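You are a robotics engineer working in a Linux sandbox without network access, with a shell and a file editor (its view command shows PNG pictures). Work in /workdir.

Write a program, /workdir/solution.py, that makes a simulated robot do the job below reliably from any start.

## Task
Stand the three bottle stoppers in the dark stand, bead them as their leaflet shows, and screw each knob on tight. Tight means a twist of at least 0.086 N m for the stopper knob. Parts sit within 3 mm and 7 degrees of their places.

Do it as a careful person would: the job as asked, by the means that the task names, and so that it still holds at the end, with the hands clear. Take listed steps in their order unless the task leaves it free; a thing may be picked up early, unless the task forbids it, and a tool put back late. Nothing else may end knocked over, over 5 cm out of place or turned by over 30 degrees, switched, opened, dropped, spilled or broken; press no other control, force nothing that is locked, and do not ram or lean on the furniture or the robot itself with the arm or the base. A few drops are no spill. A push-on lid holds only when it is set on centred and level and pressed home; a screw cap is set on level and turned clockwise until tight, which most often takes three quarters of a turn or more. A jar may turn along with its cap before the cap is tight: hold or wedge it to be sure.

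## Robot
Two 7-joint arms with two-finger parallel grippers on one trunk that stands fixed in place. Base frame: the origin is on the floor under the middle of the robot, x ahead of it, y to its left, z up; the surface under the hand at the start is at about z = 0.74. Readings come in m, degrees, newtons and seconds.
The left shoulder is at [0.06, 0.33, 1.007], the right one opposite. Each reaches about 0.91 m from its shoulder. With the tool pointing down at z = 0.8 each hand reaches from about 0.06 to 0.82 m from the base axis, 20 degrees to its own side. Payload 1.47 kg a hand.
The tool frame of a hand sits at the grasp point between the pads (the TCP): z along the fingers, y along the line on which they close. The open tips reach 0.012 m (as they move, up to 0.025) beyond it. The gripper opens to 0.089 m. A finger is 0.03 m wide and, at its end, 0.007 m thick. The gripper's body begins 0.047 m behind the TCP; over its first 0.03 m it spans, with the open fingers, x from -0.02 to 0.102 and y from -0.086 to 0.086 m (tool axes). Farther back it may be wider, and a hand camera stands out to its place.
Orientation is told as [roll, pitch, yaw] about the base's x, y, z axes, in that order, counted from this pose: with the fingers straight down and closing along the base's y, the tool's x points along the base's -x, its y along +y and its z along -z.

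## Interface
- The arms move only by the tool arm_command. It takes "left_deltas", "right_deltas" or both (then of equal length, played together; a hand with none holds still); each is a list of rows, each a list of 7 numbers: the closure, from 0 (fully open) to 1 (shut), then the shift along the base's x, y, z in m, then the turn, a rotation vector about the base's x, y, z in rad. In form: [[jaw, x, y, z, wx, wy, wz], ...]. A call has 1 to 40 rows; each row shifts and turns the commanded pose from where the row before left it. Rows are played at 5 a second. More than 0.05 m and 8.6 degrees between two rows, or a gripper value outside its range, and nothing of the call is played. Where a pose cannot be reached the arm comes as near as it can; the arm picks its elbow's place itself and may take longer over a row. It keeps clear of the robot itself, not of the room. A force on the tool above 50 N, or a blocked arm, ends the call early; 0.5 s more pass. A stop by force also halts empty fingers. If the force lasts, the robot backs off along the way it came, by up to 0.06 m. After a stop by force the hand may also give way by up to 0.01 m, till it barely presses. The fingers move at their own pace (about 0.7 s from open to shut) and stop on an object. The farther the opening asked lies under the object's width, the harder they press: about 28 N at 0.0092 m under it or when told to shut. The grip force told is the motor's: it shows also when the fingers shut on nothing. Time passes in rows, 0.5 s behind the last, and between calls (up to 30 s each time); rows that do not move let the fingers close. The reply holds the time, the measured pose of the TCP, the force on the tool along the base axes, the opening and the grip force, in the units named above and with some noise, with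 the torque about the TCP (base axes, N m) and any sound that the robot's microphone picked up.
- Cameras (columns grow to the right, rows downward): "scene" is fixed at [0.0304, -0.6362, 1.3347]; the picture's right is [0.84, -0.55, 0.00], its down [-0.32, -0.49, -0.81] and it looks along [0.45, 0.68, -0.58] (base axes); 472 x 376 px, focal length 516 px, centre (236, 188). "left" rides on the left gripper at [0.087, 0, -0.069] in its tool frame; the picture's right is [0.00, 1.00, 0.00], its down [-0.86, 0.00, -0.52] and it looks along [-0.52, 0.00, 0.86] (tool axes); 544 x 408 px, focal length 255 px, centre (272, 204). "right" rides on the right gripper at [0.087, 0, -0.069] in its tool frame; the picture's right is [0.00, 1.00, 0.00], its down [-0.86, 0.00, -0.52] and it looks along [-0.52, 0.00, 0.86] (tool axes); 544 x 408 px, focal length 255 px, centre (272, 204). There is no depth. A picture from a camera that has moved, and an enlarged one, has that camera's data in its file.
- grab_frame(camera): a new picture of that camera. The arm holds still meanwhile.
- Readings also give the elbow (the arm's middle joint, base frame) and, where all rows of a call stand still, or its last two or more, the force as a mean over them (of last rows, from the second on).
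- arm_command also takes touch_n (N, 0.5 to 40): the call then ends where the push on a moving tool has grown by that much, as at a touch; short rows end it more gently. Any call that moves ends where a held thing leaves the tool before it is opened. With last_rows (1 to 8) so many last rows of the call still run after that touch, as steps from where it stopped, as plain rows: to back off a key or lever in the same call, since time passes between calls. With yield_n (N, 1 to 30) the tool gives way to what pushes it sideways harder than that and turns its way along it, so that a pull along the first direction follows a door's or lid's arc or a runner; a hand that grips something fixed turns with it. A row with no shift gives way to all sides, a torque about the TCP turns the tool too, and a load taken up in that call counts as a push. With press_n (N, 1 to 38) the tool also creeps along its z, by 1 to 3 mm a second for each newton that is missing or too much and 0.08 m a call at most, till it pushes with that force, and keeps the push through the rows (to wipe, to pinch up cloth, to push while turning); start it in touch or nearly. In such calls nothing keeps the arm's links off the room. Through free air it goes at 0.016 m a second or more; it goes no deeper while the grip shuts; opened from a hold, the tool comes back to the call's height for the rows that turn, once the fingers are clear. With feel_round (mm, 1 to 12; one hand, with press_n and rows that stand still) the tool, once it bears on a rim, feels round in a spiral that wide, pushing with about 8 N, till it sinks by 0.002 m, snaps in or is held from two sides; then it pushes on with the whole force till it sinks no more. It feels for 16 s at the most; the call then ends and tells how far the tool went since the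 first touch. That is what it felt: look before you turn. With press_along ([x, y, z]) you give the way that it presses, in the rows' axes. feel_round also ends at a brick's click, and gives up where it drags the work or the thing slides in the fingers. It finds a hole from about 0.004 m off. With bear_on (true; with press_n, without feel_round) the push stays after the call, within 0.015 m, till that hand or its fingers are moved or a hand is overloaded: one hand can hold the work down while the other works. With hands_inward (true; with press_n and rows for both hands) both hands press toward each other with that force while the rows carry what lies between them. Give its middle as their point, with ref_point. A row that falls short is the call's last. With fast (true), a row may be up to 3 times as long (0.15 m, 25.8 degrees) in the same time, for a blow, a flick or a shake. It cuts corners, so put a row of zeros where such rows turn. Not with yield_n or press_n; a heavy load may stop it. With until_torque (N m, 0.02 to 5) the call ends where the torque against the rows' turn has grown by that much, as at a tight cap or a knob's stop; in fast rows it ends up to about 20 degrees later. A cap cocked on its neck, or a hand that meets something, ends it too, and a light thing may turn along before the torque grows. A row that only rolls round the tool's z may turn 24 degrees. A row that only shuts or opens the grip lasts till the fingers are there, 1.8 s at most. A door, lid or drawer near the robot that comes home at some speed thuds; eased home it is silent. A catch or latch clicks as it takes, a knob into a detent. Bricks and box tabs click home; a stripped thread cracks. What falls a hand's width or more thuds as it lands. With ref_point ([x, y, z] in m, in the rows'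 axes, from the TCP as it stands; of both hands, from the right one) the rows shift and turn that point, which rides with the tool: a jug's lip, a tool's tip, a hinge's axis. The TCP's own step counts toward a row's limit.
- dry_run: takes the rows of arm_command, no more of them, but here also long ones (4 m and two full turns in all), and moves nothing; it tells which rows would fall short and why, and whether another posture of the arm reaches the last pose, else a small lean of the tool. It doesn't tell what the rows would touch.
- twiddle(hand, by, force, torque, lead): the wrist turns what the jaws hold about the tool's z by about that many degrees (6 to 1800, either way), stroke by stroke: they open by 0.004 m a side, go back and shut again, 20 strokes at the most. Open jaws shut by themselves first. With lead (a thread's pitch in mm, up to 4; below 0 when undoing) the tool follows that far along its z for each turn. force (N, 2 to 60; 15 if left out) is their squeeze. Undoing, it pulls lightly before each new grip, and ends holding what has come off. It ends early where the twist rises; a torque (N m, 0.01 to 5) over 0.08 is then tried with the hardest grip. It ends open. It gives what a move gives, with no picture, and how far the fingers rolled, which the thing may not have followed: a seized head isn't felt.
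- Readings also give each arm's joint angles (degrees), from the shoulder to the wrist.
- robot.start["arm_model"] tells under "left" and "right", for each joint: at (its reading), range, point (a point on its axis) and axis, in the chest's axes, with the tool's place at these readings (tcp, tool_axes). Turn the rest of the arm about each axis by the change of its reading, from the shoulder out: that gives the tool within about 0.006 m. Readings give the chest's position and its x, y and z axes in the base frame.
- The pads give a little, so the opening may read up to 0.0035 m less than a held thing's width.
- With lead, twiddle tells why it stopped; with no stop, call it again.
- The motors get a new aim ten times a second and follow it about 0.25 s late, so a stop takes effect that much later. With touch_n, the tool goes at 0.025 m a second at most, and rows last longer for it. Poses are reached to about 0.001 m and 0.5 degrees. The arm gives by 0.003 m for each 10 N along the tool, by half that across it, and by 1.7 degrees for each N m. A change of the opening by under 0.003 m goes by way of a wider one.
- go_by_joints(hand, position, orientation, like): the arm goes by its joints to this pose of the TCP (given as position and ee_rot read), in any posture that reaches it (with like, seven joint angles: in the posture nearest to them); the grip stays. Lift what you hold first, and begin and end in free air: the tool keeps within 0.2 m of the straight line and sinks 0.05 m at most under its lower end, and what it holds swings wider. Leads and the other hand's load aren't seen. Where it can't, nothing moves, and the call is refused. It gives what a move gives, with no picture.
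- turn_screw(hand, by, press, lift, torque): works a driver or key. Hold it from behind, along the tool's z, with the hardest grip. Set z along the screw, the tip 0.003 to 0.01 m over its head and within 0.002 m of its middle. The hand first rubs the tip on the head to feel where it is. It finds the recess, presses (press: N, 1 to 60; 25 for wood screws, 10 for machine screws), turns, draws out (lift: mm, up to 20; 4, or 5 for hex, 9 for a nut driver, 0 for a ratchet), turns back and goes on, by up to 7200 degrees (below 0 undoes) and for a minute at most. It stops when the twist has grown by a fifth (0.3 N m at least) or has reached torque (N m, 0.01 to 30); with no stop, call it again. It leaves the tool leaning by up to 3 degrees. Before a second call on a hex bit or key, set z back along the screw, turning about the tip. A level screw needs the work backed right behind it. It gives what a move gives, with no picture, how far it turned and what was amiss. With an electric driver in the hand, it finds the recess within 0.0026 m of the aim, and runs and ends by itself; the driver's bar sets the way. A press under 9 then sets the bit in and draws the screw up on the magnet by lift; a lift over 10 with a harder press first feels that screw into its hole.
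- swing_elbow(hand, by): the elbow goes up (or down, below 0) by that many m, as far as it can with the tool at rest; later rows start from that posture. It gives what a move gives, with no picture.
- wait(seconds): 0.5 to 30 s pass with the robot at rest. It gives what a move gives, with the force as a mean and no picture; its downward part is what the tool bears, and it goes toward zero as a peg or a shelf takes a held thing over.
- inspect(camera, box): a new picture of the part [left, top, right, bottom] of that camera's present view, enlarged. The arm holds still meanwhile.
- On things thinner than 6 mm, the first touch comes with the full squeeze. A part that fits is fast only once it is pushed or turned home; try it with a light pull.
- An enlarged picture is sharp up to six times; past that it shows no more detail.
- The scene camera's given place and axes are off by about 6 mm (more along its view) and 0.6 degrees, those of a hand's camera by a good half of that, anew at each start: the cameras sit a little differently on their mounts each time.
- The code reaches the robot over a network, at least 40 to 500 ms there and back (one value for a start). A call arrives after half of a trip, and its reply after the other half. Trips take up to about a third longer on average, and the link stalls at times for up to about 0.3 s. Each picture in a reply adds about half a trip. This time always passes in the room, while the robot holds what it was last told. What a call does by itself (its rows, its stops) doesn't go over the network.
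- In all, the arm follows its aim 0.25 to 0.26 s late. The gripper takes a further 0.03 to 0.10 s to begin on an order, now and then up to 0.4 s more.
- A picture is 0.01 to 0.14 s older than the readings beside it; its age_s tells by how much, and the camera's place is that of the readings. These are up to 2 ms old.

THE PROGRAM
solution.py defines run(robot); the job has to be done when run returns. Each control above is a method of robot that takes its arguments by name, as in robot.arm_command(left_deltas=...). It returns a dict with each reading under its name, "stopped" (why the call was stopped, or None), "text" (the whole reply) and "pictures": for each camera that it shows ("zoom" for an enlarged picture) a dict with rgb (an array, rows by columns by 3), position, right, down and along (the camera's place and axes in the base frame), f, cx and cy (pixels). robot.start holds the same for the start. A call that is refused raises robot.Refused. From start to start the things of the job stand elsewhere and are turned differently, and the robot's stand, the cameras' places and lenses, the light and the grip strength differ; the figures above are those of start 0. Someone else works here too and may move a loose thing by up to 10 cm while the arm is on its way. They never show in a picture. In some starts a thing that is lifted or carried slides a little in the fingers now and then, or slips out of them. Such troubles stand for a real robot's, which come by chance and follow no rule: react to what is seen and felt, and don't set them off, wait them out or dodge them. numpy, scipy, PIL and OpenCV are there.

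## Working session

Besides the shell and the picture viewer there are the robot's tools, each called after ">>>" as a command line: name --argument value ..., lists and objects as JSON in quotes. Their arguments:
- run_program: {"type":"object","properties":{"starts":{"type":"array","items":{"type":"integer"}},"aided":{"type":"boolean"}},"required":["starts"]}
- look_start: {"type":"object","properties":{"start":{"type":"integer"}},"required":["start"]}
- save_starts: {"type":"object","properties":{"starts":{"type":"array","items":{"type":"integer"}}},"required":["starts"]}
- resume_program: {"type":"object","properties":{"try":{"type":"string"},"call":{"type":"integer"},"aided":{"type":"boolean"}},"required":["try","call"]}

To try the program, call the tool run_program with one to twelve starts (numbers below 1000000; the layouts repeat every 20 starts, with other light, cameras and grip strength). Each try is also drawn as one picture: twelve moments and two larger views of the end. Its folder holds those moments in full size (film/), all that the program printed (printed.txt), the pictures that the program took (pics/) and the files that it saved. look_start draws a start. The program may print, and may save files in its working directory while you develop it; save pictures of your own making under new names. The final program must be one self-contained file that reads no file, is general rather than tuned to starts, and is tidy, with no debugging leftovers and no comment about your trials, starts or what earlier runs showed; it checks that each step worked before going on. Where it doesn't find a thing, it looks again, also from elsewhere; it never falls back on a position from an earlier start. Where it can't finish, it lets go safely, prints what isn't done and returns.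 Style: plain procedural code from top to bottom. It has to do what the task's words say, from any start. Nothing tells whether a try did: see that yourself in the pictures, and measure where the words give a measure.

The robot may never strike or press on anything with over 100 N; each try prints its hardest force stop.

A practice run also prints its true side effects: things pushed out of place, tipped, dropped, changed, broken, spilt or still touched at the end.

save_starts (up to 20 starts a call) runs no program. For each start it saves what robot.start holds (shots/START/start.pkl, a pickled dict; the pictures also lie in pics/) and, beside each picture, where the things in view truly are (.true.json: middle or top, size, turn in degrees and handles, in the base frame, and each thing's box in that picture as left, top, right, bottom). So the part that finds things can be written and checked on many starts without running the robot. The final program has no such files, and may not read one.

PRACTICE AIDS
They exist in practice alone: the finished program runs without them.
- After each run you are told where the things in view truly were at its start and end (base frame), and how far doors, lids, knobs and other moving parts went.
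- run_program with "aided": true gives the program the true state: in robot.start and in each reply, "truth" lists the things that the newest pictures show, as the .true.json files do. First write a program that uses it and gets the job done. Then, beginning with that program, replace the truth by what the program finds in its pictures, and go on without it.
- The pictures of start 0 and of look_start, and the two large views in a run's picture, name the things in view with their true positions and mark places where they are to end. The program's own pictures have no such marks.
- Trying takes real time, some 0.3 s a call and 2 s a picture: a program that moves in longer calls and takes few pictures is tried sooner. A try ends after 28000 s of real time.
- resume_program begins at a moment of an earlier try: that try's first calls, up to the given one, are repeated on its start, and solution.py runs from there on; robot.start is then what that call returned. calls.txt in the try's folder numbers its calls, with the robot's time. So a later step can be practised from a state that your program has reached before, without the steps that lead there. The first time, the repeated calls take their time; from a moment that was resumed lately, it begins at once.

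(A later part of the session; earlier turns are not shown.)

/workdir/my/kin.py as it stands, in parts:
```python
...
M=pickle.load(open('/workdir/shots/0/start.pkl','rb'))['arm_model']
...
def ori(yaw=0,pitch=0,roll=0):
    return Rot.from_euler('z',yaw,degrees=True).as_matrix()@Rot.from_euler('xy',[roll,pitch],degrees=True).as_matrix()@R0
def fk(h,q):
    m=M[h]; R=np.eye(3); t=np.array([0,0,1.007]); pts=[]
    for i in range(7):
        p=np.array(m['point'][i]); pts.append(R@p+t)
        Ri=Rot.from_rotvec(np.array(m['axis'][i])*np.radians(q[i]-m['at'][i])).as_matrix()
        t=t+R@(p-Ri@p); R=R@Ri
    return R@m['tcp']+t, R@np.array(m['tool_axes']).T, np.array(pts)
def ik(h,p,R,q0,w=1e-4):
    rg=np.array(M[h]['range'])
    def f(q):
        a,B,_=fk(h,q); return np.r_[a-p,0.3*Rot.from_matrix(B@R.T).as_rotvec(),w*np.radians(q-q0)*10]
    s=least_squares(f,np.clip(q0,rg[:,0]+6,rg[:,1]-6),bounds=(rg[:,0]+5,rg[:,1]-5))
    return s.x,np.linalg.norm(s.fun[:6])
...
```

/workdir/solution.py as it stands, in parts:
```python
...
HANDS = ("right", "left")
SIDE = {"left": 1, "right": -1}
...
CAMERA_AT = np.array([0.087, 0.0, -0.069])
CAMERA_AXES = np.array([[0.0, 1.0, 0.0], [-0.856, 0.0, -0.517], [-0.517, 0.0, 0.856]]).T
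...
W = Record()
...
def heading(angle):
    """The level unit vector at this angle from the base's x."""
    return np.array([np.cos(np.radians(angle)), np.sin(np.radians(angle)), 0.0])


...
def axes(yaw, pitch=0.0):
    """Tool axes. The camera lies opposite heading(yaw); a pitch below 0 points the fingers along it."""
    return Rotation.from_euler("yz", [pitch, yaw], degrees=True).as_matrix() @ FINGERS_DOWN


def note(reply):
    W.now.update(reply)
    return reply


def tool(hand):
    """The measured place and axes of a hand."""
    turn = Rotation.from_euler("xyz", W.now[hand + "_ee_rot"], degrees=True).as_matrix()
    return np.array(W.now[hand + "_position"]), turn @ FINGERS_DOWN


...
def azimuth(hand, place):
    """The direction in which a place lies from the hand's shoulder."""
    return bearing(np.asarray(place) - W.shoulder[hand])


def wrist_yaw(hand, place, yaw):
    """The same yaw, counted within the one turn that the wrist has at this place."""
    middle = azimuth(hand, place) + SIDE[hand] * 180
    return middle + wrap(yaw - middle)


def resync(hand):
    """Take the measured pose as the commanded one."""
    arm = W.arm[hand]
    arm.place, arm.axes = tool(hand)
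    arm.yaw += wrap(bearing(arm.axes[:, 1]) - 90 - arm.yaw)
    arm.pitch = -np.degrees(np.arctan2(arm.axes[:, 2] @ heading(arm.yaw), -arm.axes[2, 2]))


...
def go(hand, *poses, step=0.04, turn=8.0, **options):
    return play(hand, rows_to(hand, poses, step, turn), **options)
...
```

View /workdir/my/a.png

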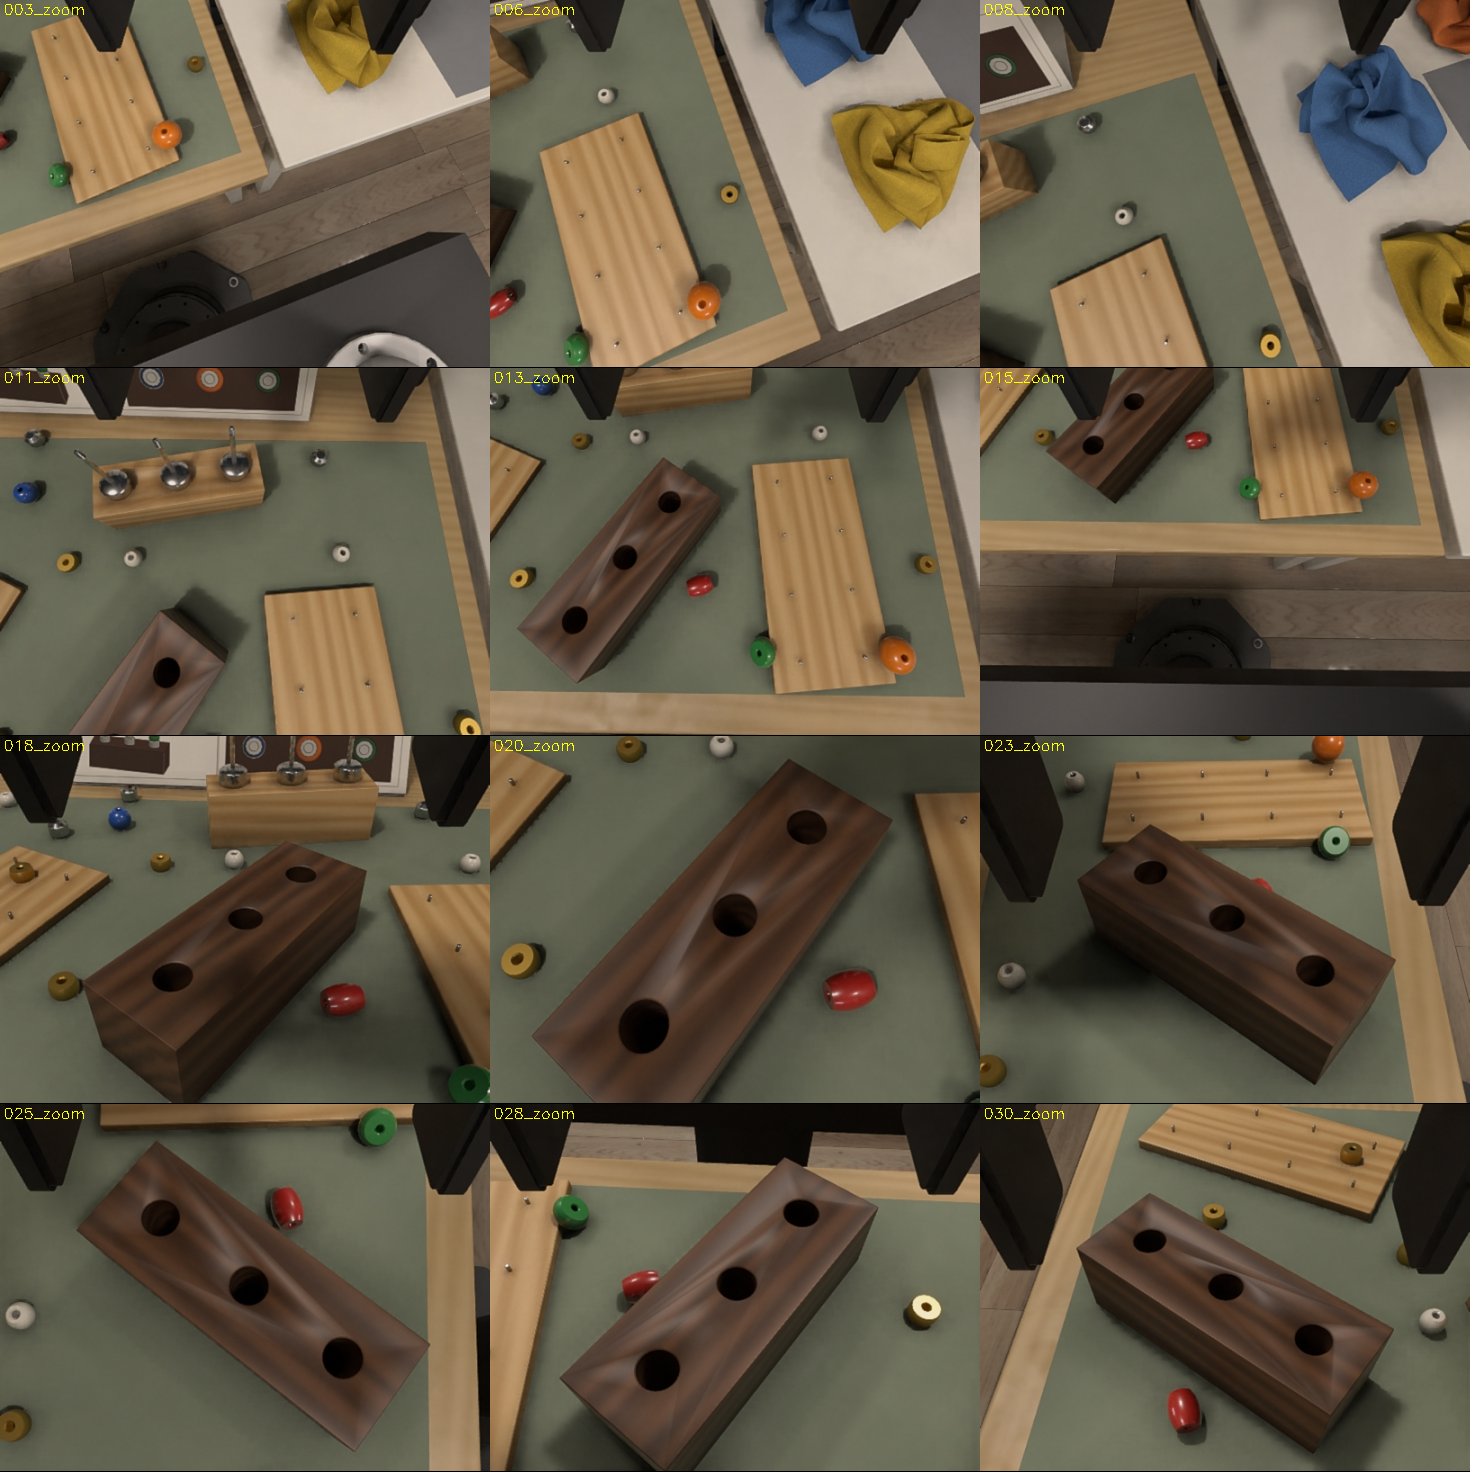

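```bash
cd /workdir && cat > my/k3.py <<'E'
from kin import *
np.set_printoptions(precision=3,suppress=True,linewidth=200)
for h in ('left','right'):
    m=M[h]; print(h,np.array(m['range']).T, m['at']); p,R,pts=fk(h,m['at']); print(pts, p)
    print('L',np.linalg.norm(pts[3]-pts[1]),np.linalg.norm(pts[5]-pts[3]),np.linalg.norm(p-pts[5]), R.T@(pts[5]-p))
    sg=1 if h=='left' else -1
    for P,yaw in (([0.36,0.40,1.1],100),([0.36,0.36,1.1],90),([0.40,0.40,1.1],100),([0.36,0.40,1.1],180)):
        q,e=ik(h,np.array(P)*[1,sg,1],ori(sg*yaw),np.array([0,-10,0,120,0,70,-sg*-90.]))
        print(P,yaw,q.round(0),round(e,4))
import pickle
for s in range(20):
    st=pickle.load(open(f'/workdir/shots/{s}/start.pkl','rb')); print(s,st['left_joint angles'],st['right_joint angles'])
E
cd my && python k3.py; grep -h -i -A3 "dry" ../runs/*/printed.txt | head -20
```

```text
left [[-175. -116. -175.   -3. -175.  -95. -175.]
 [ 175.  118.  175.  181.  175.  178.  175.]] [80.76, -35.61, -46.89, 122.45, -25.4, 84.18, -137.42]
[[0.06  0.33  1.007]
 [0.06  0.33  1.007]
 [0.033 0.498 1.245]
 [0.075 0.476 1.266]
 [0.354 0.265 1.301]
 [0.354 0.265 1.301]
 [0.41  0.214 1.204]] [0.41  0.214 1.055]
L 0.297688528499168 0.35118070846787697 0.2582142133965517 [ 0.056  0.051 -0.247]
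[0.36, 0.4, 1.1] 100 [ 43. -44. -35. 123. -24.  95. -66.] 0.0
[0.36, 0.36, 1.1] 90 [-150.  -99.   17.  112.   55.  159.  170.] 0.0
[0.4, 0.4, 1.1] 100 [ 38. -33. -35. 118. -18.  90. -73.] 0.0
[0.36, 0.4, 1.1] 180 [ 17. -36. -21. 124. -12.  90.   0.] 0.0
right [[-175. -116. -175.   -3. -175.  -95. -175.]
 [ 175.  118.  175.  181.  175.  178.  175.]] [30.79, -4.12, 0.17, 107.91, 0.01, 76.2, -149.07]
[[ 0.06  -0.33   1.007]
 [ 0.06  -0.33   1.007]
 [ 0.042 -0.341  1.299]
 [ 0.087 -0.314  1.303]
 [ 0.388 -0.133  1.297]
 [ 0.388 -0.133  1.297]
 [ 0.453 -0.094  1.2  ]] [ 0.453 -0.094  1.05 ]
L 0.29765194439143183 0.351167381742667 0.2582291230670934 [ 0.065 -0.039 -0.247]
[0.36, 0.4, 1.1] 100 [ -6. -33.  -5. 125.  -3.  88. -90.] 0.0
[0.36, 0.36, 1.1] 90 [ -2. -34.  -3. 125.  -2.  88. -94.] 0.0
[0.4, 0.4, 1.1] 100 [ -5. -25.  -5. 119.  -2.  86. -90.] 0.0
[0.36, 0.4, 1.1] 180 [-23. -33.   7. 125.   4.  88. -17.] 0.0
0 [80.8, -35.6, -46.9, 122.4, -25.4, 84.2, -137.4] [30.8, -4.1, 0.2, 107.9, 0.0, 76.2, -149.1]
1 [77.9, -28.5, -44.8, 117.9, -19.7, 83.5, -140.9] [76.2, -33.3, -44.8, 124.0, -23.0, 81.7, -140.0]
2 [50.1, -30.4, -16.0, 122.1, -8.0, 87.4, -143.5] [49.7, -16.2, -11.4, 110.7, -3.2, 85.2, -141.0]
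3 [37.5, -21.3, -15.0, 119.3, -5.5, 81.4, -155.8] [63.6, -30.9, -24.9, 120.1, -12.5, 88.4, -137.8]
4 [55.8, -28.7, -35.6, 121.6, -16.4, 82.7, -154.1] [38.5, -8.0, -10.2, 119.6, -1.5, 68.3, -151.0]
5 [36.5, -23.2, -15.1, 118.8, -5.9, 83.7, -156.7] [60.1, -11.3, -30.9, 120.1, -6.2, 69.8, -148.2]
6 [36.0, -6.6, -6.6, 113.8, -0.8, 72.8, -150.2] [76.1, -36.1, -56.0, 124.5, -29.8, 79.3, -148.0]
7 [-49.6, -24.5, 34.5, 119.2, 13.7, 81.6, 160.3] [43.5, -13.5, -4.9, 113.1, -1.2, 80.3, -141.1]
8 [85.2, -52.3, -54.3, 120.4, -40.2, 95.1, -139.4] [-0.3, 14.0, 34.6, 89.0, -8.1, 79.4, -145.1]
9 [67.9, -40.2, -37.3, 121.7, -23.0, 92.0, -143.1] [66.1, -14.6, -36.4, 118.7, -9.0, 73.3, -146.8]
10 [-64.0, -41.6, 37.3, 123.5, 23.7, 91.6, 146.4] [27.7, 4.2, 9.1, 103.4, -0.7, 72.5, -143.0]
11 [84.3, -56.4, -40.9, 121.1, -34.3, 104.6, -131.1] [30.1, 0.7, 4.1, 107.1, -0.1, 72.2, -145.8]
12 [59.9, -46.8, -37.8, 127.8, -26.5, 92.0, -149.1] [28.9, 1.7, 5.8, 108.1, -0.2, 70.2, -145.3]
13 [43.6, -26.9, -21.4, 119.7, -9.5, 85.7, -154.9] [26.6, -4.1, 4.2, 110.5, 0.3, 73.6, -149.4]
14 [95.3, -51.8, -62.0, 120.6, -44.1, 90.1, -134.0] [80.8, -16.0, -49.7, 122.3, -13.1, 68.7, -143.0]
15 [61.2, -24.1, -22.5, 118.5, -9.0, 84.0, -138.6] [76.5, -38.3, -44.6, 125.4, -25.9, 84.6, -138.6]
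16 [-63.3, -31.0, 43.7, 127.6, 21.4, 76.8, 150.8] [27.9, 7.6, 11.9, 96.5, -1.6, 76.1, -140.0]
17 [58.8, -32.8, -22.0, 121.4, -11.7, 89.5, -139.9] [46.2, -14.2, -7.6, 113.2, -1.9, 80.9, -140.9]
18 [-57.4, -8.0, 40.9, 106.4, 5.3, 79.7, 162.3] [28.2, 8.8, 12.3, 85.5, -1.9, 85.9, -139.6]
19 [37.2, -20.9, -14.6, 116.4, -5.2, 83.9, -155.9] [62.6, -21.7, -23.4, 120.0, -8.6, 80.2, -137.9]
```

```bash
cd /workdir && cat > my/e.py <<'E'
import pickle
def snap(hand,box,**kw):
    r=note(W.robot.inspect(camera=hand,box=[int(b) for b in box])); p=dict(r['pictures']['zoom']); p['hand']=hand; p['tool']=tool(hand); p['truth']=r.get('truth'); p.update(kw)
    p['rgb']=cv2.imencode('.png',p['rgb'])[1]
    for t in p['truth'] or []: TR[(t['name'],tuple(np.round(t['centre'],2)))]=t
    return p
TR={}
def aim(hand,P,k,**kw):
    p,R=tool(hand); d=(P-p-R@CAMERA_AT)@(R@CAMERA_AXES); u,v=272+255*d[0]/d[2],204+255*d[1]/d[2]
    a,b=272/k,204/k; u=np.clip(u,a,544-a); v=np.clip(v,b,408-b)
    return snap(hand,[u-a,v-b,u+a,v+b],**kw)
def run(robot):
    W.robot=robot; W.now={}; note(robot.start)
    W.shoulder={h:np.array(robot.start['arm_model'][h]['point'][0])+robot.start['chest position'] for h in HANDS}
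    W.arm={h:Record(jaw=0,yaw=0) for h in HANDS}
    D=dict(survey=[],calib=[],close=[],hold=[],err=[])
    def chk(h,P):
        p,R=tool(h); D['err'].append((h,P,W.arm[h].yaw,W.arm[h].pitch,p-P,W.now[h+'_joint angles']))
        if np.linalg.norm(p-P)>0.005: print('short',h,P.round(2),round(W.arm[h].yaw),(p-P).round(3),W.now[h+'_joint angles'])
    def park(h,first=False):
        P=np.array([0.33,SIDE[h]*0.42,1.1]); yaw=wrist_yaw(h,P,180)
        if first:
            note(robot.go_by_joints(hand=h,position=P.tolist(),orientation=[0,0,180],like=[SIDE[h]*20,-35,0,125,0,90,0])); W.arm[h].yaw=yaw; resync(h)
        else: go(h,(P,yaw,0))
        chk(h,P)
    park('left',1); park('right',1); print(W.now['time'],W.now['left_joint angles'],W.now['right_joint angles'])
    for h in HANDS:
        ys=(-0.24,-0.07) if h=='right' else (0.28,0.10)
        for x,y in ((0.31,ys[0]),(0.56,ys[0]),(0.56,ys[1]),(0.31,ys[1])):
            P=np.array([x,y,1.14])-axes(180,17)@CAMERA_AT
            go(h,(P,wrist_yaw(h,P,180),17)); chk(h,P)
            D['survey'].append(snap(h,[105,0,439,250]))
        park(h)
    T=list(TR.values()); D['truth']=T
    def view(h,c,rel,slant,pitch=0,z=0.91):
        yaw=azimuth(h,c)+SIDE[h]*rel; R=axes(yaw,pitch); off=R@CAMERA_AT
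        P=c-heading(yaw)*(z+off[2]-c[2])*np.tan(np.radians(slant))-off; P[2]=z
        go(h,(P,yaw,pitch)); chk(h,P)
    for h in HANDS:
        c=np.array([*[t for t in T if 'stand' in t['name']][0]['centre'][:2],0.792])
        for rel,slant,pitch in ((45,40,0),(135,10,15),(225,35,0),(315,0,0)):
            view(h,c,rel,slant,pitch); D['calib'].append(aim(h,c,2))
        for t in sorted(T,key=lambda t:t['centre'][0]):
            c=np.array(t['centre'])
            if 'stand' in t['name'] or (c[1]>0)!=(h=='left') or not ('bead' in t['name'] or 'knob' in t['name'] or 'bottle' in t['name']): continue
            if 'bottle' in t['name']:
                view(h,c,60,35); D['hold'].append(aim(h,c+[0,0,0.02],3,thing=t)); continue
            vs=[(150,0),(70,28)]
            if abs(W.arm[h].yaw-azimuth(h,c))<110: vs=vs[::-1]
            pair={}
            for rel,slant in vs:
                view(h,c,rel,slant); pair[slant]=aim(h,c,6,thing=t)
            D['close'].append([pair[0],pair[28]])
        park(h)
    pickle.dump(D,open('data.pkl','wb'))
    print(len(T),len(D['close']),W.now['time'])
E
cat src/*.py my/e.py > solution.py
```

```text
(no output)
```

>>> run_program --starts '[43,48,49,57,47,42]' --aided true

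```text
start 43: the program ran to its end; ended at 157 s after 92 calls; force stops 0; side effects: none; picture: runs/017_start43/film.png
truly, at the start (base frame, m): dark stopper stand middle [0.414, 0.0, 0.766], turned -34.0 degrees; bottle stopper middle [0.605, 0.023, 0.807], turned -80.0 degrees; gold disc bead middle [0.507, 0.184, 0.754], turned -13.0 degrees; blue ball bead middle [0.612, 0.135, 0.75], turned -21.0 degrees; gold disc bead middle [0.543, 0.081, 0.745], turned 133.0 degrees; white ball bead middle [0.555, -0.182, 0.747], turned 67.0 degrees; bottle stopper middle [0.614, -0.028, 0.807], turned -80.0 degrees; white ball bead middle [0.654, 0.268, 0.747], turned -68.0 degrees; orange ball bead middle [0.34, -0.226, 0.762], turned 104.0 degrees; white ball bead middle [0.548, 0.018, 0.747], turned 97.0 degrees; bottle stopper middle [0.623, -0.079, 0.807], turned -80.0 degrees; green ring bead middle [0.339, -0.115, 0.751], turned -166.0 degrees; gold disc bead middle [0.398, 0.111, 0.745], turned -88.0 degrees; red barrel bead middle [0.394, -0.058, 0.75], turned 19.0 degrees; gold disc bead middle [0.415, -0.274, 0.745], turned 73.0 degrees; stopper knob middle [0.655, -0.167, 0.748], turned 64.0 degrees
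truly, at the end (base frame, m): dark stopper stand middle [0.414, 0.0, 0.766], turned -34.0 degrees; bottle stopper middle [0.605, 0.023, 0.807], turned -80.0 degrees; gold disc bead middle [0.507, 0.184, 0.754], turned -13.0 degrees; blue ball bead middle [0.612, 0.135, 0.75], turned -21.0 degrees; gold disc bead middle [0.543, 0.081, 0.745], turned 133.0 degrees; white ball bead middle [0.555, -0.182, 0.747], turned 67.0 degrees; bottle stopper middle [0.614, -0.028, 0.807], turned -80.0 degrees; white ball bead middle [0.654, 0.268, 0.747], turned -68.0 degrees; orange ball bead middle [0.34, -0.226, 0.762], turned 104.0 degrees; white ball bead middle [0.548, 0.018, 0.747], turned 97.0 degrees; bottle stopper middle [0.623, -0.079, 0.807], turned -80.0 degrees; green ring bead middle [0.339, -0.115, 0.751], turned -166.0 degrees; gold disc bead middle [0.398, 0.111, 0.745], turned -88.0 degrees; red barrel bead middle [0.394, -0.058, 0.75], turned 19.0 degrees; gold disc bead middle [0.415, -0.274, 0.745], turned 73.0 degrees; stopper knob middle [0.655, -0.167, 0.748], turned 64.0 degrees
7.1 [6.1, -39.2, -15.9, 127.4, -9.9, 90.7, -6.5] [-9.4, -37.4, -6.0, 127.6, -3.6, 89.5, -14.1]
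16 12 157.1

start 48: the program ran to its end; ended at 151 s after 92 calls; force stops 0; side effects: none; picture: runs/017_start48/film.png
truly, at the start (base frame, m): dark stopper stand middle [0.45, 0.059, 0.766], turned -91.0 degrees; bottle stopper middle [0.55, 0.114, 0.807], turned -73.0 degrees; gold disc bead middle [0.26, 0.245, 0.745], turned 96.0 degrees; blue ball bead middle [0.508, -0.203, 0.75], turned -163.0 degrees; gold disc bead middle [0.635, 0.238, 0.745], turned -137.0 degrees; white ball bead middle [0.33, 0.027, 0.747], turned 39.0 degrees; bottle stopper middle [0.566, 0.064, 0.807], turned -73.0 degrees; white ball bead middle [0.283, 0.041, 0.747], turned -72.0 degrees; orange ball bead middle [0.434, -0.203, 0.753], turned -68.0 degrees; white ball bead middle [0.259, 0.208, 0.747], turned -73.0 degrees; bottle stopper middle [0.581, 0.015, 0.807], turned -73.0 degrees; green ring bead middle [0.307, -0.099, 0.746], turned 70.0 degrees; gold disc bead middle [0.358, 0.349, 0.745], turned -129.0 degrees; red barrel bead middle [0.368, 0.104, 0.751], turned 102.0 degrees; gold disc bead middle [0.658, -0.078, 0.745], turned 16.0 degrees; stopper knob middle [0.602, -0.097, 0.749], turned -82.0 degrees
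truly, at the end (base frame, m): dark stopper stand middle [0.45, 0.059, 0.766], turned -91.0 degrees; bottle stopper middle [0.55, 0.114, 0.807], turned -73.0 degrees; gold disc bead middle [0.26, 0.245, 0.745], turned 96.0 degrees; blue ball bead middle [0.508, -0.203, 0.75], turned -163.0 degrees; gold disc bead middle [0.635, 0.238, 0.745], turned -137.0 degrees; white ball bead middle [0.33, 0.027, 0.747], turned 39.0 degrees; bottle stopper middle [0.566, 0.064, 0.807], turned -73.0 degrees; white ball bead middle [0.283, 0.041, 0.747], turned -72.0 degrees; orange ball bead middle [0.434, -0.203, 0.753], turned -68.0 degrees; white ball bead middle [0.259, 0.208, 0.747], turned -73.0 degrees; bottle stopper middle [0.581, 0.015, 0.807], turned -73.0 degrees; green ring bead middle [0.307, -0.099, 0.746], turned 70.0 degrees; gold disc bead middle [0.358, 0.349, 0.745], turned -129.0 degrees; red barrel bead middle [0.368, 0.104, 0.751], turned 102.0 degrees; gold disc bead middle [0.658, -0.078, 0.745], turned 16.0 degrees; stopper knob middle [0.602, -0.097, 0.749], turned -82.0 degrees
7.3 [4.2, -38.8, -14.6, 127.4, -9.3, 90.5, -7.6] [-10.5, -37.2, -5.3, 127.4, -3.1, 89.6, -14.6]
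16 12 150.7

start 49: the program ran to its end; ended at 130 s after 92 calls; force stops 0; side effects: none; picture: runs/017_start49/film.png
truly, at the start (base frame, m): dark stopper stand middle [0.497, 0.035, 0.766], turned -102.0 degrees; bottle stopper middle [0.601, 0.161, 0.807], turned -93.0 degrees; gold disc bead middle [0.389, -0.038, 0.745], turned 117.0 degrees; blue ball bead middle [0.301, -0.18, 0.751], turned 145.0 degrees; gold disc bead middle [0.338, 0.168, 0.754], turned 103.0 degrees; white ball bead middle [0.345, -0.211, 0.747], turned 175.0 degrees; bottle stopper middle [0.599, 0.109, 0.807], turned -93.0 degrees; white ball bead middle [0.413, 0.384, 0.747], turned 7.0 degrees; orange ball bead middle [0.267, -0.173, 0.753], turned -175.0 degrees; white ball bead middle [0.377, 0.313, 0.747], turned -109.0 degrees; bottle stopper middle [0.596, 0.058, 0.807], turned -93.0 degrees; green ring bead middle [0.261, -0.057, 0.746], turned -41.0 degrees; gold disc bead middle [0.59, 0.222, 0.745], turned -27.0 degrees; red barrel bead middle [0.35, -0.082, 0.76], turned 73.0 degrees; gold disc bead middle [0.589, -0.088, 0.745], turned -150.0 degrees; stopper knob middle [0.459, -0.225, 0.748], turned -125.0 degrees
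truly, at the end (base frame, m): dark stopper stand middle [0.497, 0.035, 0.766], turned -102.0 degrees; bottle stopper middle [0.601, 0.161, 0.807], turned -93.0 degrees; gold disc bead middle [0.389, -0.038, 0.745], turned 117.0 degrees; blue ball bead middle [0.301, -0.18, 0.751], turned 145.0 degrees; gold disc bead middle [0.338, 0.168, 0.754], turned 103.0 degrees; white ball bead middle [0.345, -0.211, 0.747], turned 175.0 degrees; bottle stopper middle [0.599, 0.109, 0.807], turned -93.0 degrees; white ball bead middle [0.413, 0.384, 0.747], turned 7.0 degrees; orange ball bead middle [0.267, -0.173, 0.753], turned -175.0 degrees; white ball bead middle [0.377, 0.313, 0.747], turned -109.0 degrees; bottle stopper middle [0.596, 0.058, 0.807], turned -93.0 degrees; green ring bead middle [0.261, -0.057, 0.746], turned -41.0 degrees; gold disc bead middle [0.59, 0.222, 0.745], turned -27.0 degrees; red barrel bead middle [0.35, -0.082, 0.76], turned 73.0 degrees; gold disc bead middle [0.589, -0.088, 0.745], turned -150.0 degrees; stopper knob middle [0.459, -0.225, 0.748], turned -125.0 degrees
6.9 [5.6, -39.2, -15.6, 127.5, -9.7, 90.6, -6.7] [-9.2, -37.5, -6.2, 127.7, -3.6, 89.5, -14.1]
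16 12 130.2

start 57: the program ran to its end; ended at 143 s after 92 calls; force stops 0; side effects: none; picture: runs/017_start57/film.png
truly, at the start (base frame, m): dark stopper stand middle [0.457, -0.027, 0.766], turned -89.0 degrees; bottle stopper middle [0.6, 0.052, 0.807], turned -92.0 degrees; gold disc bead middle [0.563, 0.116, 0.745], turned -33.0 degrees; blue ball bead middle [0.449, -0.178, 0.759], turned 37.0 degrees; gold disc bead middle [0.563, 0.243, 0.745], turned -88.0 degrees; white ball bead middle [0.389, -0.061, 0.747], turned -127.0 degrees; bottle stopper middle [0.598, 0.0, 0.807], turned -92.0 degrees; white ball bead middle [0.381, 0.018, 0.747], turned -2.0 degrees; orange ball bead middle [0.291, -0.086, 0.753], turned 69.0 degrees; white ball bead middle [0.347, -0.024, 0.747], turned 122.0 degrees; bottle stopper middle [0.596, -0.052, 0.807], turned -92.0 degrees; green ring bead middle [0.525, -0.081, 0.746], turned -180.0 degrees; gold disc bead middle [0.366, 0.074, 0.745], turned 96.0 degrees; red barrel bead middle [0.3, -0.271, 0.751], turned -131.0 degrees; gold disc bead middle [0.372, -0.278, 0.745], turned 122.0 degrees; stopper knob middle [0.439, -0.256, 0.749], turned -10.0 degrees
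truly, at the end (base frame, m): dark stopper stand middle [0.457, -0.027, 0.766], turned -89.0 degrees; bottle stopper middle [0.6, 0.052, 0.807], turned -92.0 degrees; gold disc bead middle [0.563, 0.116, 0.745], turned -33.0 degrees; blue ball bead middle [0.449, -0.178, 0.759], turned 37.0 degrees; gold disc bead middle [0.563, 0.243, 0.745], turned -88.0 degrees; white ball bead middle [0.389, -0.061, 0.747], turned -127.0 degrees; bottle stopper middle [0.598, 0.0, 0.807], turned -92.0 degrees; white ball bead middle [0.381, 0.018, 0.747], turned -2.0 degrees; orange ball bead middle [0.291, -0.086, 0.753], turned 69.0 degrees; white ball bead middle [0.347, -0.024, 0.747], turned 122.0 degrees; bottle stopper middle [0.596, -0.052, 0.807], turned -92.0 degrees; green ring bead middle [0.525, -0.081, 0.746], turned -180.0 degrees; gold disc bead middle [0.366, 0.074, 0.745], turned 96.0 degrees; red barrel bead middle [0.3, -0.271, 0.751], turned -131.0 degrees; gold disc bead middle [0.372, -0.278, 0.745], turned 122.0 degrees; stopper knob middle [0.439, -0.256, 0.749], turned -10.0 degrees
7.0 [5.0, -39.1, -15.1, 127.5, -9.6, 90.4, -6.9] [-9.5, -37.4, -6.0, 127.6, -3.6, 89.6, -14.2]
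short right [ 0.42 -0.23  0.91] -59 [-0.     0.006 -0.001] [54.2, -16.6, -36.1, 140.8, -12.0, 53.4, -94.7]
short left [0.51 0.19 0.91] 127 [-0.001  0.006 -0.002] [120.6, -23.8, -97.2, 120.8, -27.7, 59.4, -15.2]
16 12 143.4

start 47: the program ran to its end; ended at 144 s after 92 calls; force stops 0; side effects: none; picture: runs/017_start47/film.png
truly, at the start (base frame, m): dark stopper stand middle [0.372, 0.016, 0.766], turned 3.0 degrees; bottle stopper middle [0.592, 0.071, 0.807], turned -89.0 degrees; gold disc bead middle [0.468, 0.167, 0.754], turned -88.0 degrees; blue ball bead middle [0.275, -0.162, 0.75], turned 65.0 degrees; gold disc bead middle [0.296, 0.219, 0.745], turned 130.0 degrees; white ball bead middle [0.374, -0.149, 0.756], turned -107.0 degrees; bottle stopper middle [0.593, 0.019, 0.807], turned -89.0 degrees; white ball bead middle [0.405, 0.134, 0.756], turned -168.0 degrees; orange ball bead middle [0.377, -0.073, 0.753], turned -143.0 degrees; white ball bead middle [0.278, 0.179, 0.747], turned 49.0 degrees; bottle stopper middle [0.594, -0.033, 0.807], turned -89.0 degrees; green ring bead middle [0.534, -0.087, 0.746], turned 31.0 degrees; gold disc bead middle [0.602, 0.173, 0.745], turned 51.0 degrees; red barrel bead middle [0.414, -0.261, 0.751], turned 91.0 degrees; gold disc bead middle [0.527, -0.272, 0.745], turned 29.0 degrees; stopper knob middle [0.589, -0.161, 0.748], turned -168.0 degrees
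truly, at the end (base frame, m): dark stopper stand middle [0.372, 0.016, 0.766], turned 3.0 degrees; bottle stopper middle [0.592, 0.071, 0.807], turned -89.0 degrees; gold disc bead middle [0.468, 0.167, 0.754], turned -88.0 degrees; blue ball bead middle [0.275, -0.162, 0.75], turned 65.0 degrees; gold disc bead middle [0.296, 0.219, 0.745], turned 130.0 degrees; white ball bead middle [0.374, -0.149, 0.756], turned -107.0 degrees; bottle stopper middle [0.593, 0.019, 0.807], turned -89.0 degrees; white ball bead middle [0.405, 0.134, 0.756], turned -168.0 degrees; orange ball bead middle [0.377, -0.073, 0.753], turned -143.0 degrees; white ball bead middle [0.278, 0.179, 0.747], turned 49.0 degrees; bottle stopper middle [0.594, -0.033, 0.807], turned -89.0 degrees; green ring bead middle [0.534, -0.087, 0.746], turned 31.0 degrees; gold disc bead middle [0.602, 0.173, 0.745], turned 51.0 degrees; red barrel bead middle [0.414, -0.261, 0.751], turned 91.0 degrees; gold disc bead middle [0.527, -0.272, 0.745], turned 29.0 degrees; stopper knob middle [0.589, -0.161, 0.748], turned -168.0 degrees
7.4 [4.5, -38.8, -14.8, 127.3, -9.3, 90.5, -7.2] [-9.5, -37.3, -6.0, 127.5, -3.5, 89.7, -14.2]
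16 12 144.1

start 42: the program ran to its end; ended at 162 s after 92 calls; force stops 0; side effects: none; picture: runs/017_start42/film.png
truly, at the start (base frame, m): dark stopper stand middle [0.5, 0.049, 0.766], turned -92.0 degrees; bottle stopper middle [0.652, 0.122, 0.807], turned -88.0 degrees; gold disc bead middle [0.581, 0.33, 0.745], turned -61.0 degrees; blue ball bead middle [0.393, -0.169, 0.759], turned 152.0 degrees; gold disc bead middle [0.427, 0.01, 0.745], turned 37.0 degrees; white ball bead middle [0.326, 0.03, 0.747], turned 65.0 degrees; bottle stopper middle [0.654, 0.07, 0.807], turned -88.0 degrees; white ball bead middle [0.286, 0.027, 0.747], turned 148.0 degrees; orange ball bead middle [0.653, -0.067, 0.753], turned -97.0 degrees; white ball bead middle [0.45, 0.339, 0.747], turned -123.0 degrees; bottle stopper middle [0.656, 0.018, 0.807], turned -88.0 degrees; green ring bead middle [0.463, -0.185, 0.755], turned -21.0 degrees; gold disc bead middle [0.431, 0.21, 0.754], turned -101.0 degrees; red barrel bead middle [0.424, 0.134, 0.751], turned 166.0 degrees; gold disc bead middle [0.359, 0.081, 0.745], turned 84.0 degrees; stopper knob middle [0.401, 0.074, 0.748], turned -142.0 degrees
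truly, at the end (base frame, m): dark stopper stand middle [0.5, 0.049, 0.766], turned -92.0 degrees; bottle stopper middle [0.652, 0.122, 0.807], turned -88.0 degrees; gold disc bead middle [0.581, 0.33, 0.745], turned -61.0 degrees; blue ball bead middle [0.393, -0.169, 0.759], turned 152.0 degrees; gold disc bead middle [0.427, 0.01, 0.745], turned 37.0 degrees; white ball bead middle [0.326, 0.03, 0.747], turned 65.0 degrees; bottle stopper middle [0.654, 0.07, 0.807], turned -88.0 degrees; white ball bead middle [0.286, 0.027, 0.747], turned 148.0 degrees; orange ball bead middle [0.653, -0.067, 0.753], turned -97.0 degrees; white ball bead middle [0.45, 0.339, 0.747], turned -123.0 degrees; bottle stopper middle [0.656, 0.018, 0.807], turned -88.0 degrees; green ring bead middle [0.463, -0.185, 0.755], turned -21.0 degrees; gold disc bead middle [0.431, 0.21, 0.754], turned -101.0 degrees; red barrel bead middle [0.424, 0.134, 0.751], turned 166.0 degrees; gold disc bead middle [0.359, 0.081, 0.745], turned 84.0 degrees; stopper knob middle [0.401, 0.074, 0.748], turned -142.0 degrees
7.0 [5.9, -39.2, -15.8, 127.5, -10.0, 90.5, -6.5] [-9.1, -37.1, -6.2, 127.3, -3.7, 89.9, -13.9]
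16 12 162.0
```

```bash
cd /workdir && cat > my/d.py <<'E'
import pickle,cv2,numpy as np,glob
def load(s):
    f=sorted(glob.glob(f'/workdir/runs/*_start{s}/data.pkl'))[-1]
    D=pickle.load(open(f,'rb'))
    def dec(p):
        if isinstance(p,list): return [dec(q) for q in p]
        if p['rgb'].ndim<3: p['rgb']=cv2.imdecode(p['rgb'],1)
        return p
    for k in ('survey','calib','close','hold'):
        if k in D: D[k]=dec(D[k])
    return D
def sheet(ims,cols,out='/workdir/my/a.png',sc=1.0):
    ims=[cv2.resize(np.clip(i,0,255).astype(np.uint8),None,fx=sc,fy=sc,interpolation=cv2.INTER_AREA) for i in ims]
    ims=[np.dstack([i]*3) if i.ndim==2 else i for i in ims]
    h=max(i.shape[0] for i in ims); w=max(i.shape[1] for i in ims)
    ims=[cv2.copyMakeBorder(i,0,h-i.shape[0]+2,0,w-i.shape[1]+2,0) for i in ims]
    while len(ims)%cols: ims.append(ims[0]*0)
    cv2.imwrite(out,np.vstack([np.hstack(ims[i:i+cols]) for i in range(0,len(ims),cols)])[...,::-1])
E
cd my && python -c "
from d import *
D=load(48); sheet([p['rgb'] for p in D['survey']],4,sc=0.75)
ims=[]
for s in (43,48,49,57,47,42):
    D=load(s)
    for pr in D['close']:
        if 'knob' in pr[0]['thing']['name']: ims+=[p['rgb'][84:324,152:392] for p in pr]
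sheet(ims,6,'b.png')
"
```

```text
(no output)
```

View /workdir/my/a.png

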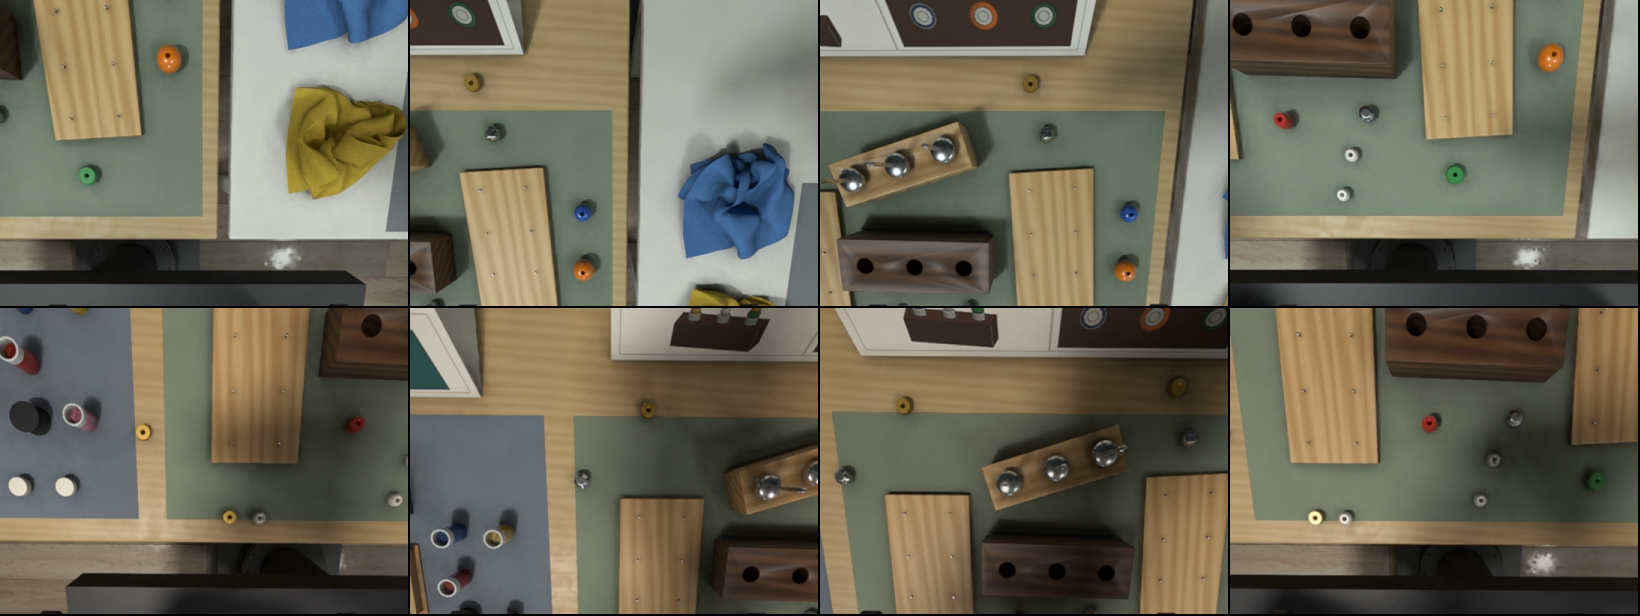

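View /workdir/my/b.png

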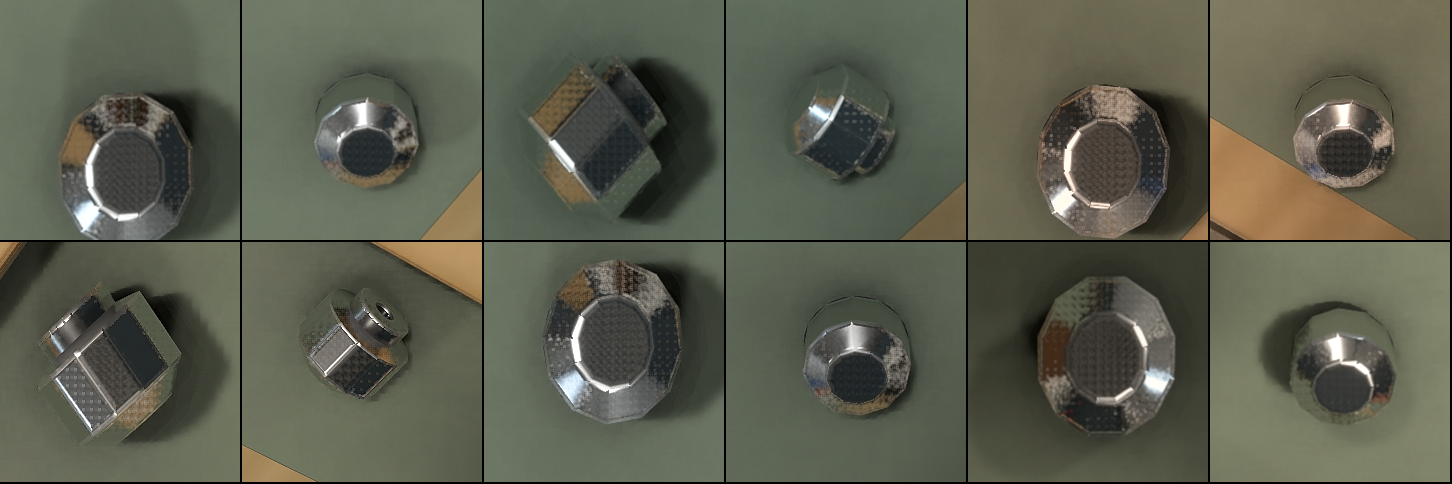

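```bash
cd /workdir/my && python -c "
from d import *
ims=[]
for s in (43,49):
    D=load(s)
    for pr in D['close']:
        ims+=[p['rgb'][74:334,142:402] for p in pr]
sheet(ims,10,'a.png',0.62)
sheet([p['rgb'] for s in (43,42) for p in load(s)['hold']],3,'b.png',0.8)
"
```

```text
(no output)
```

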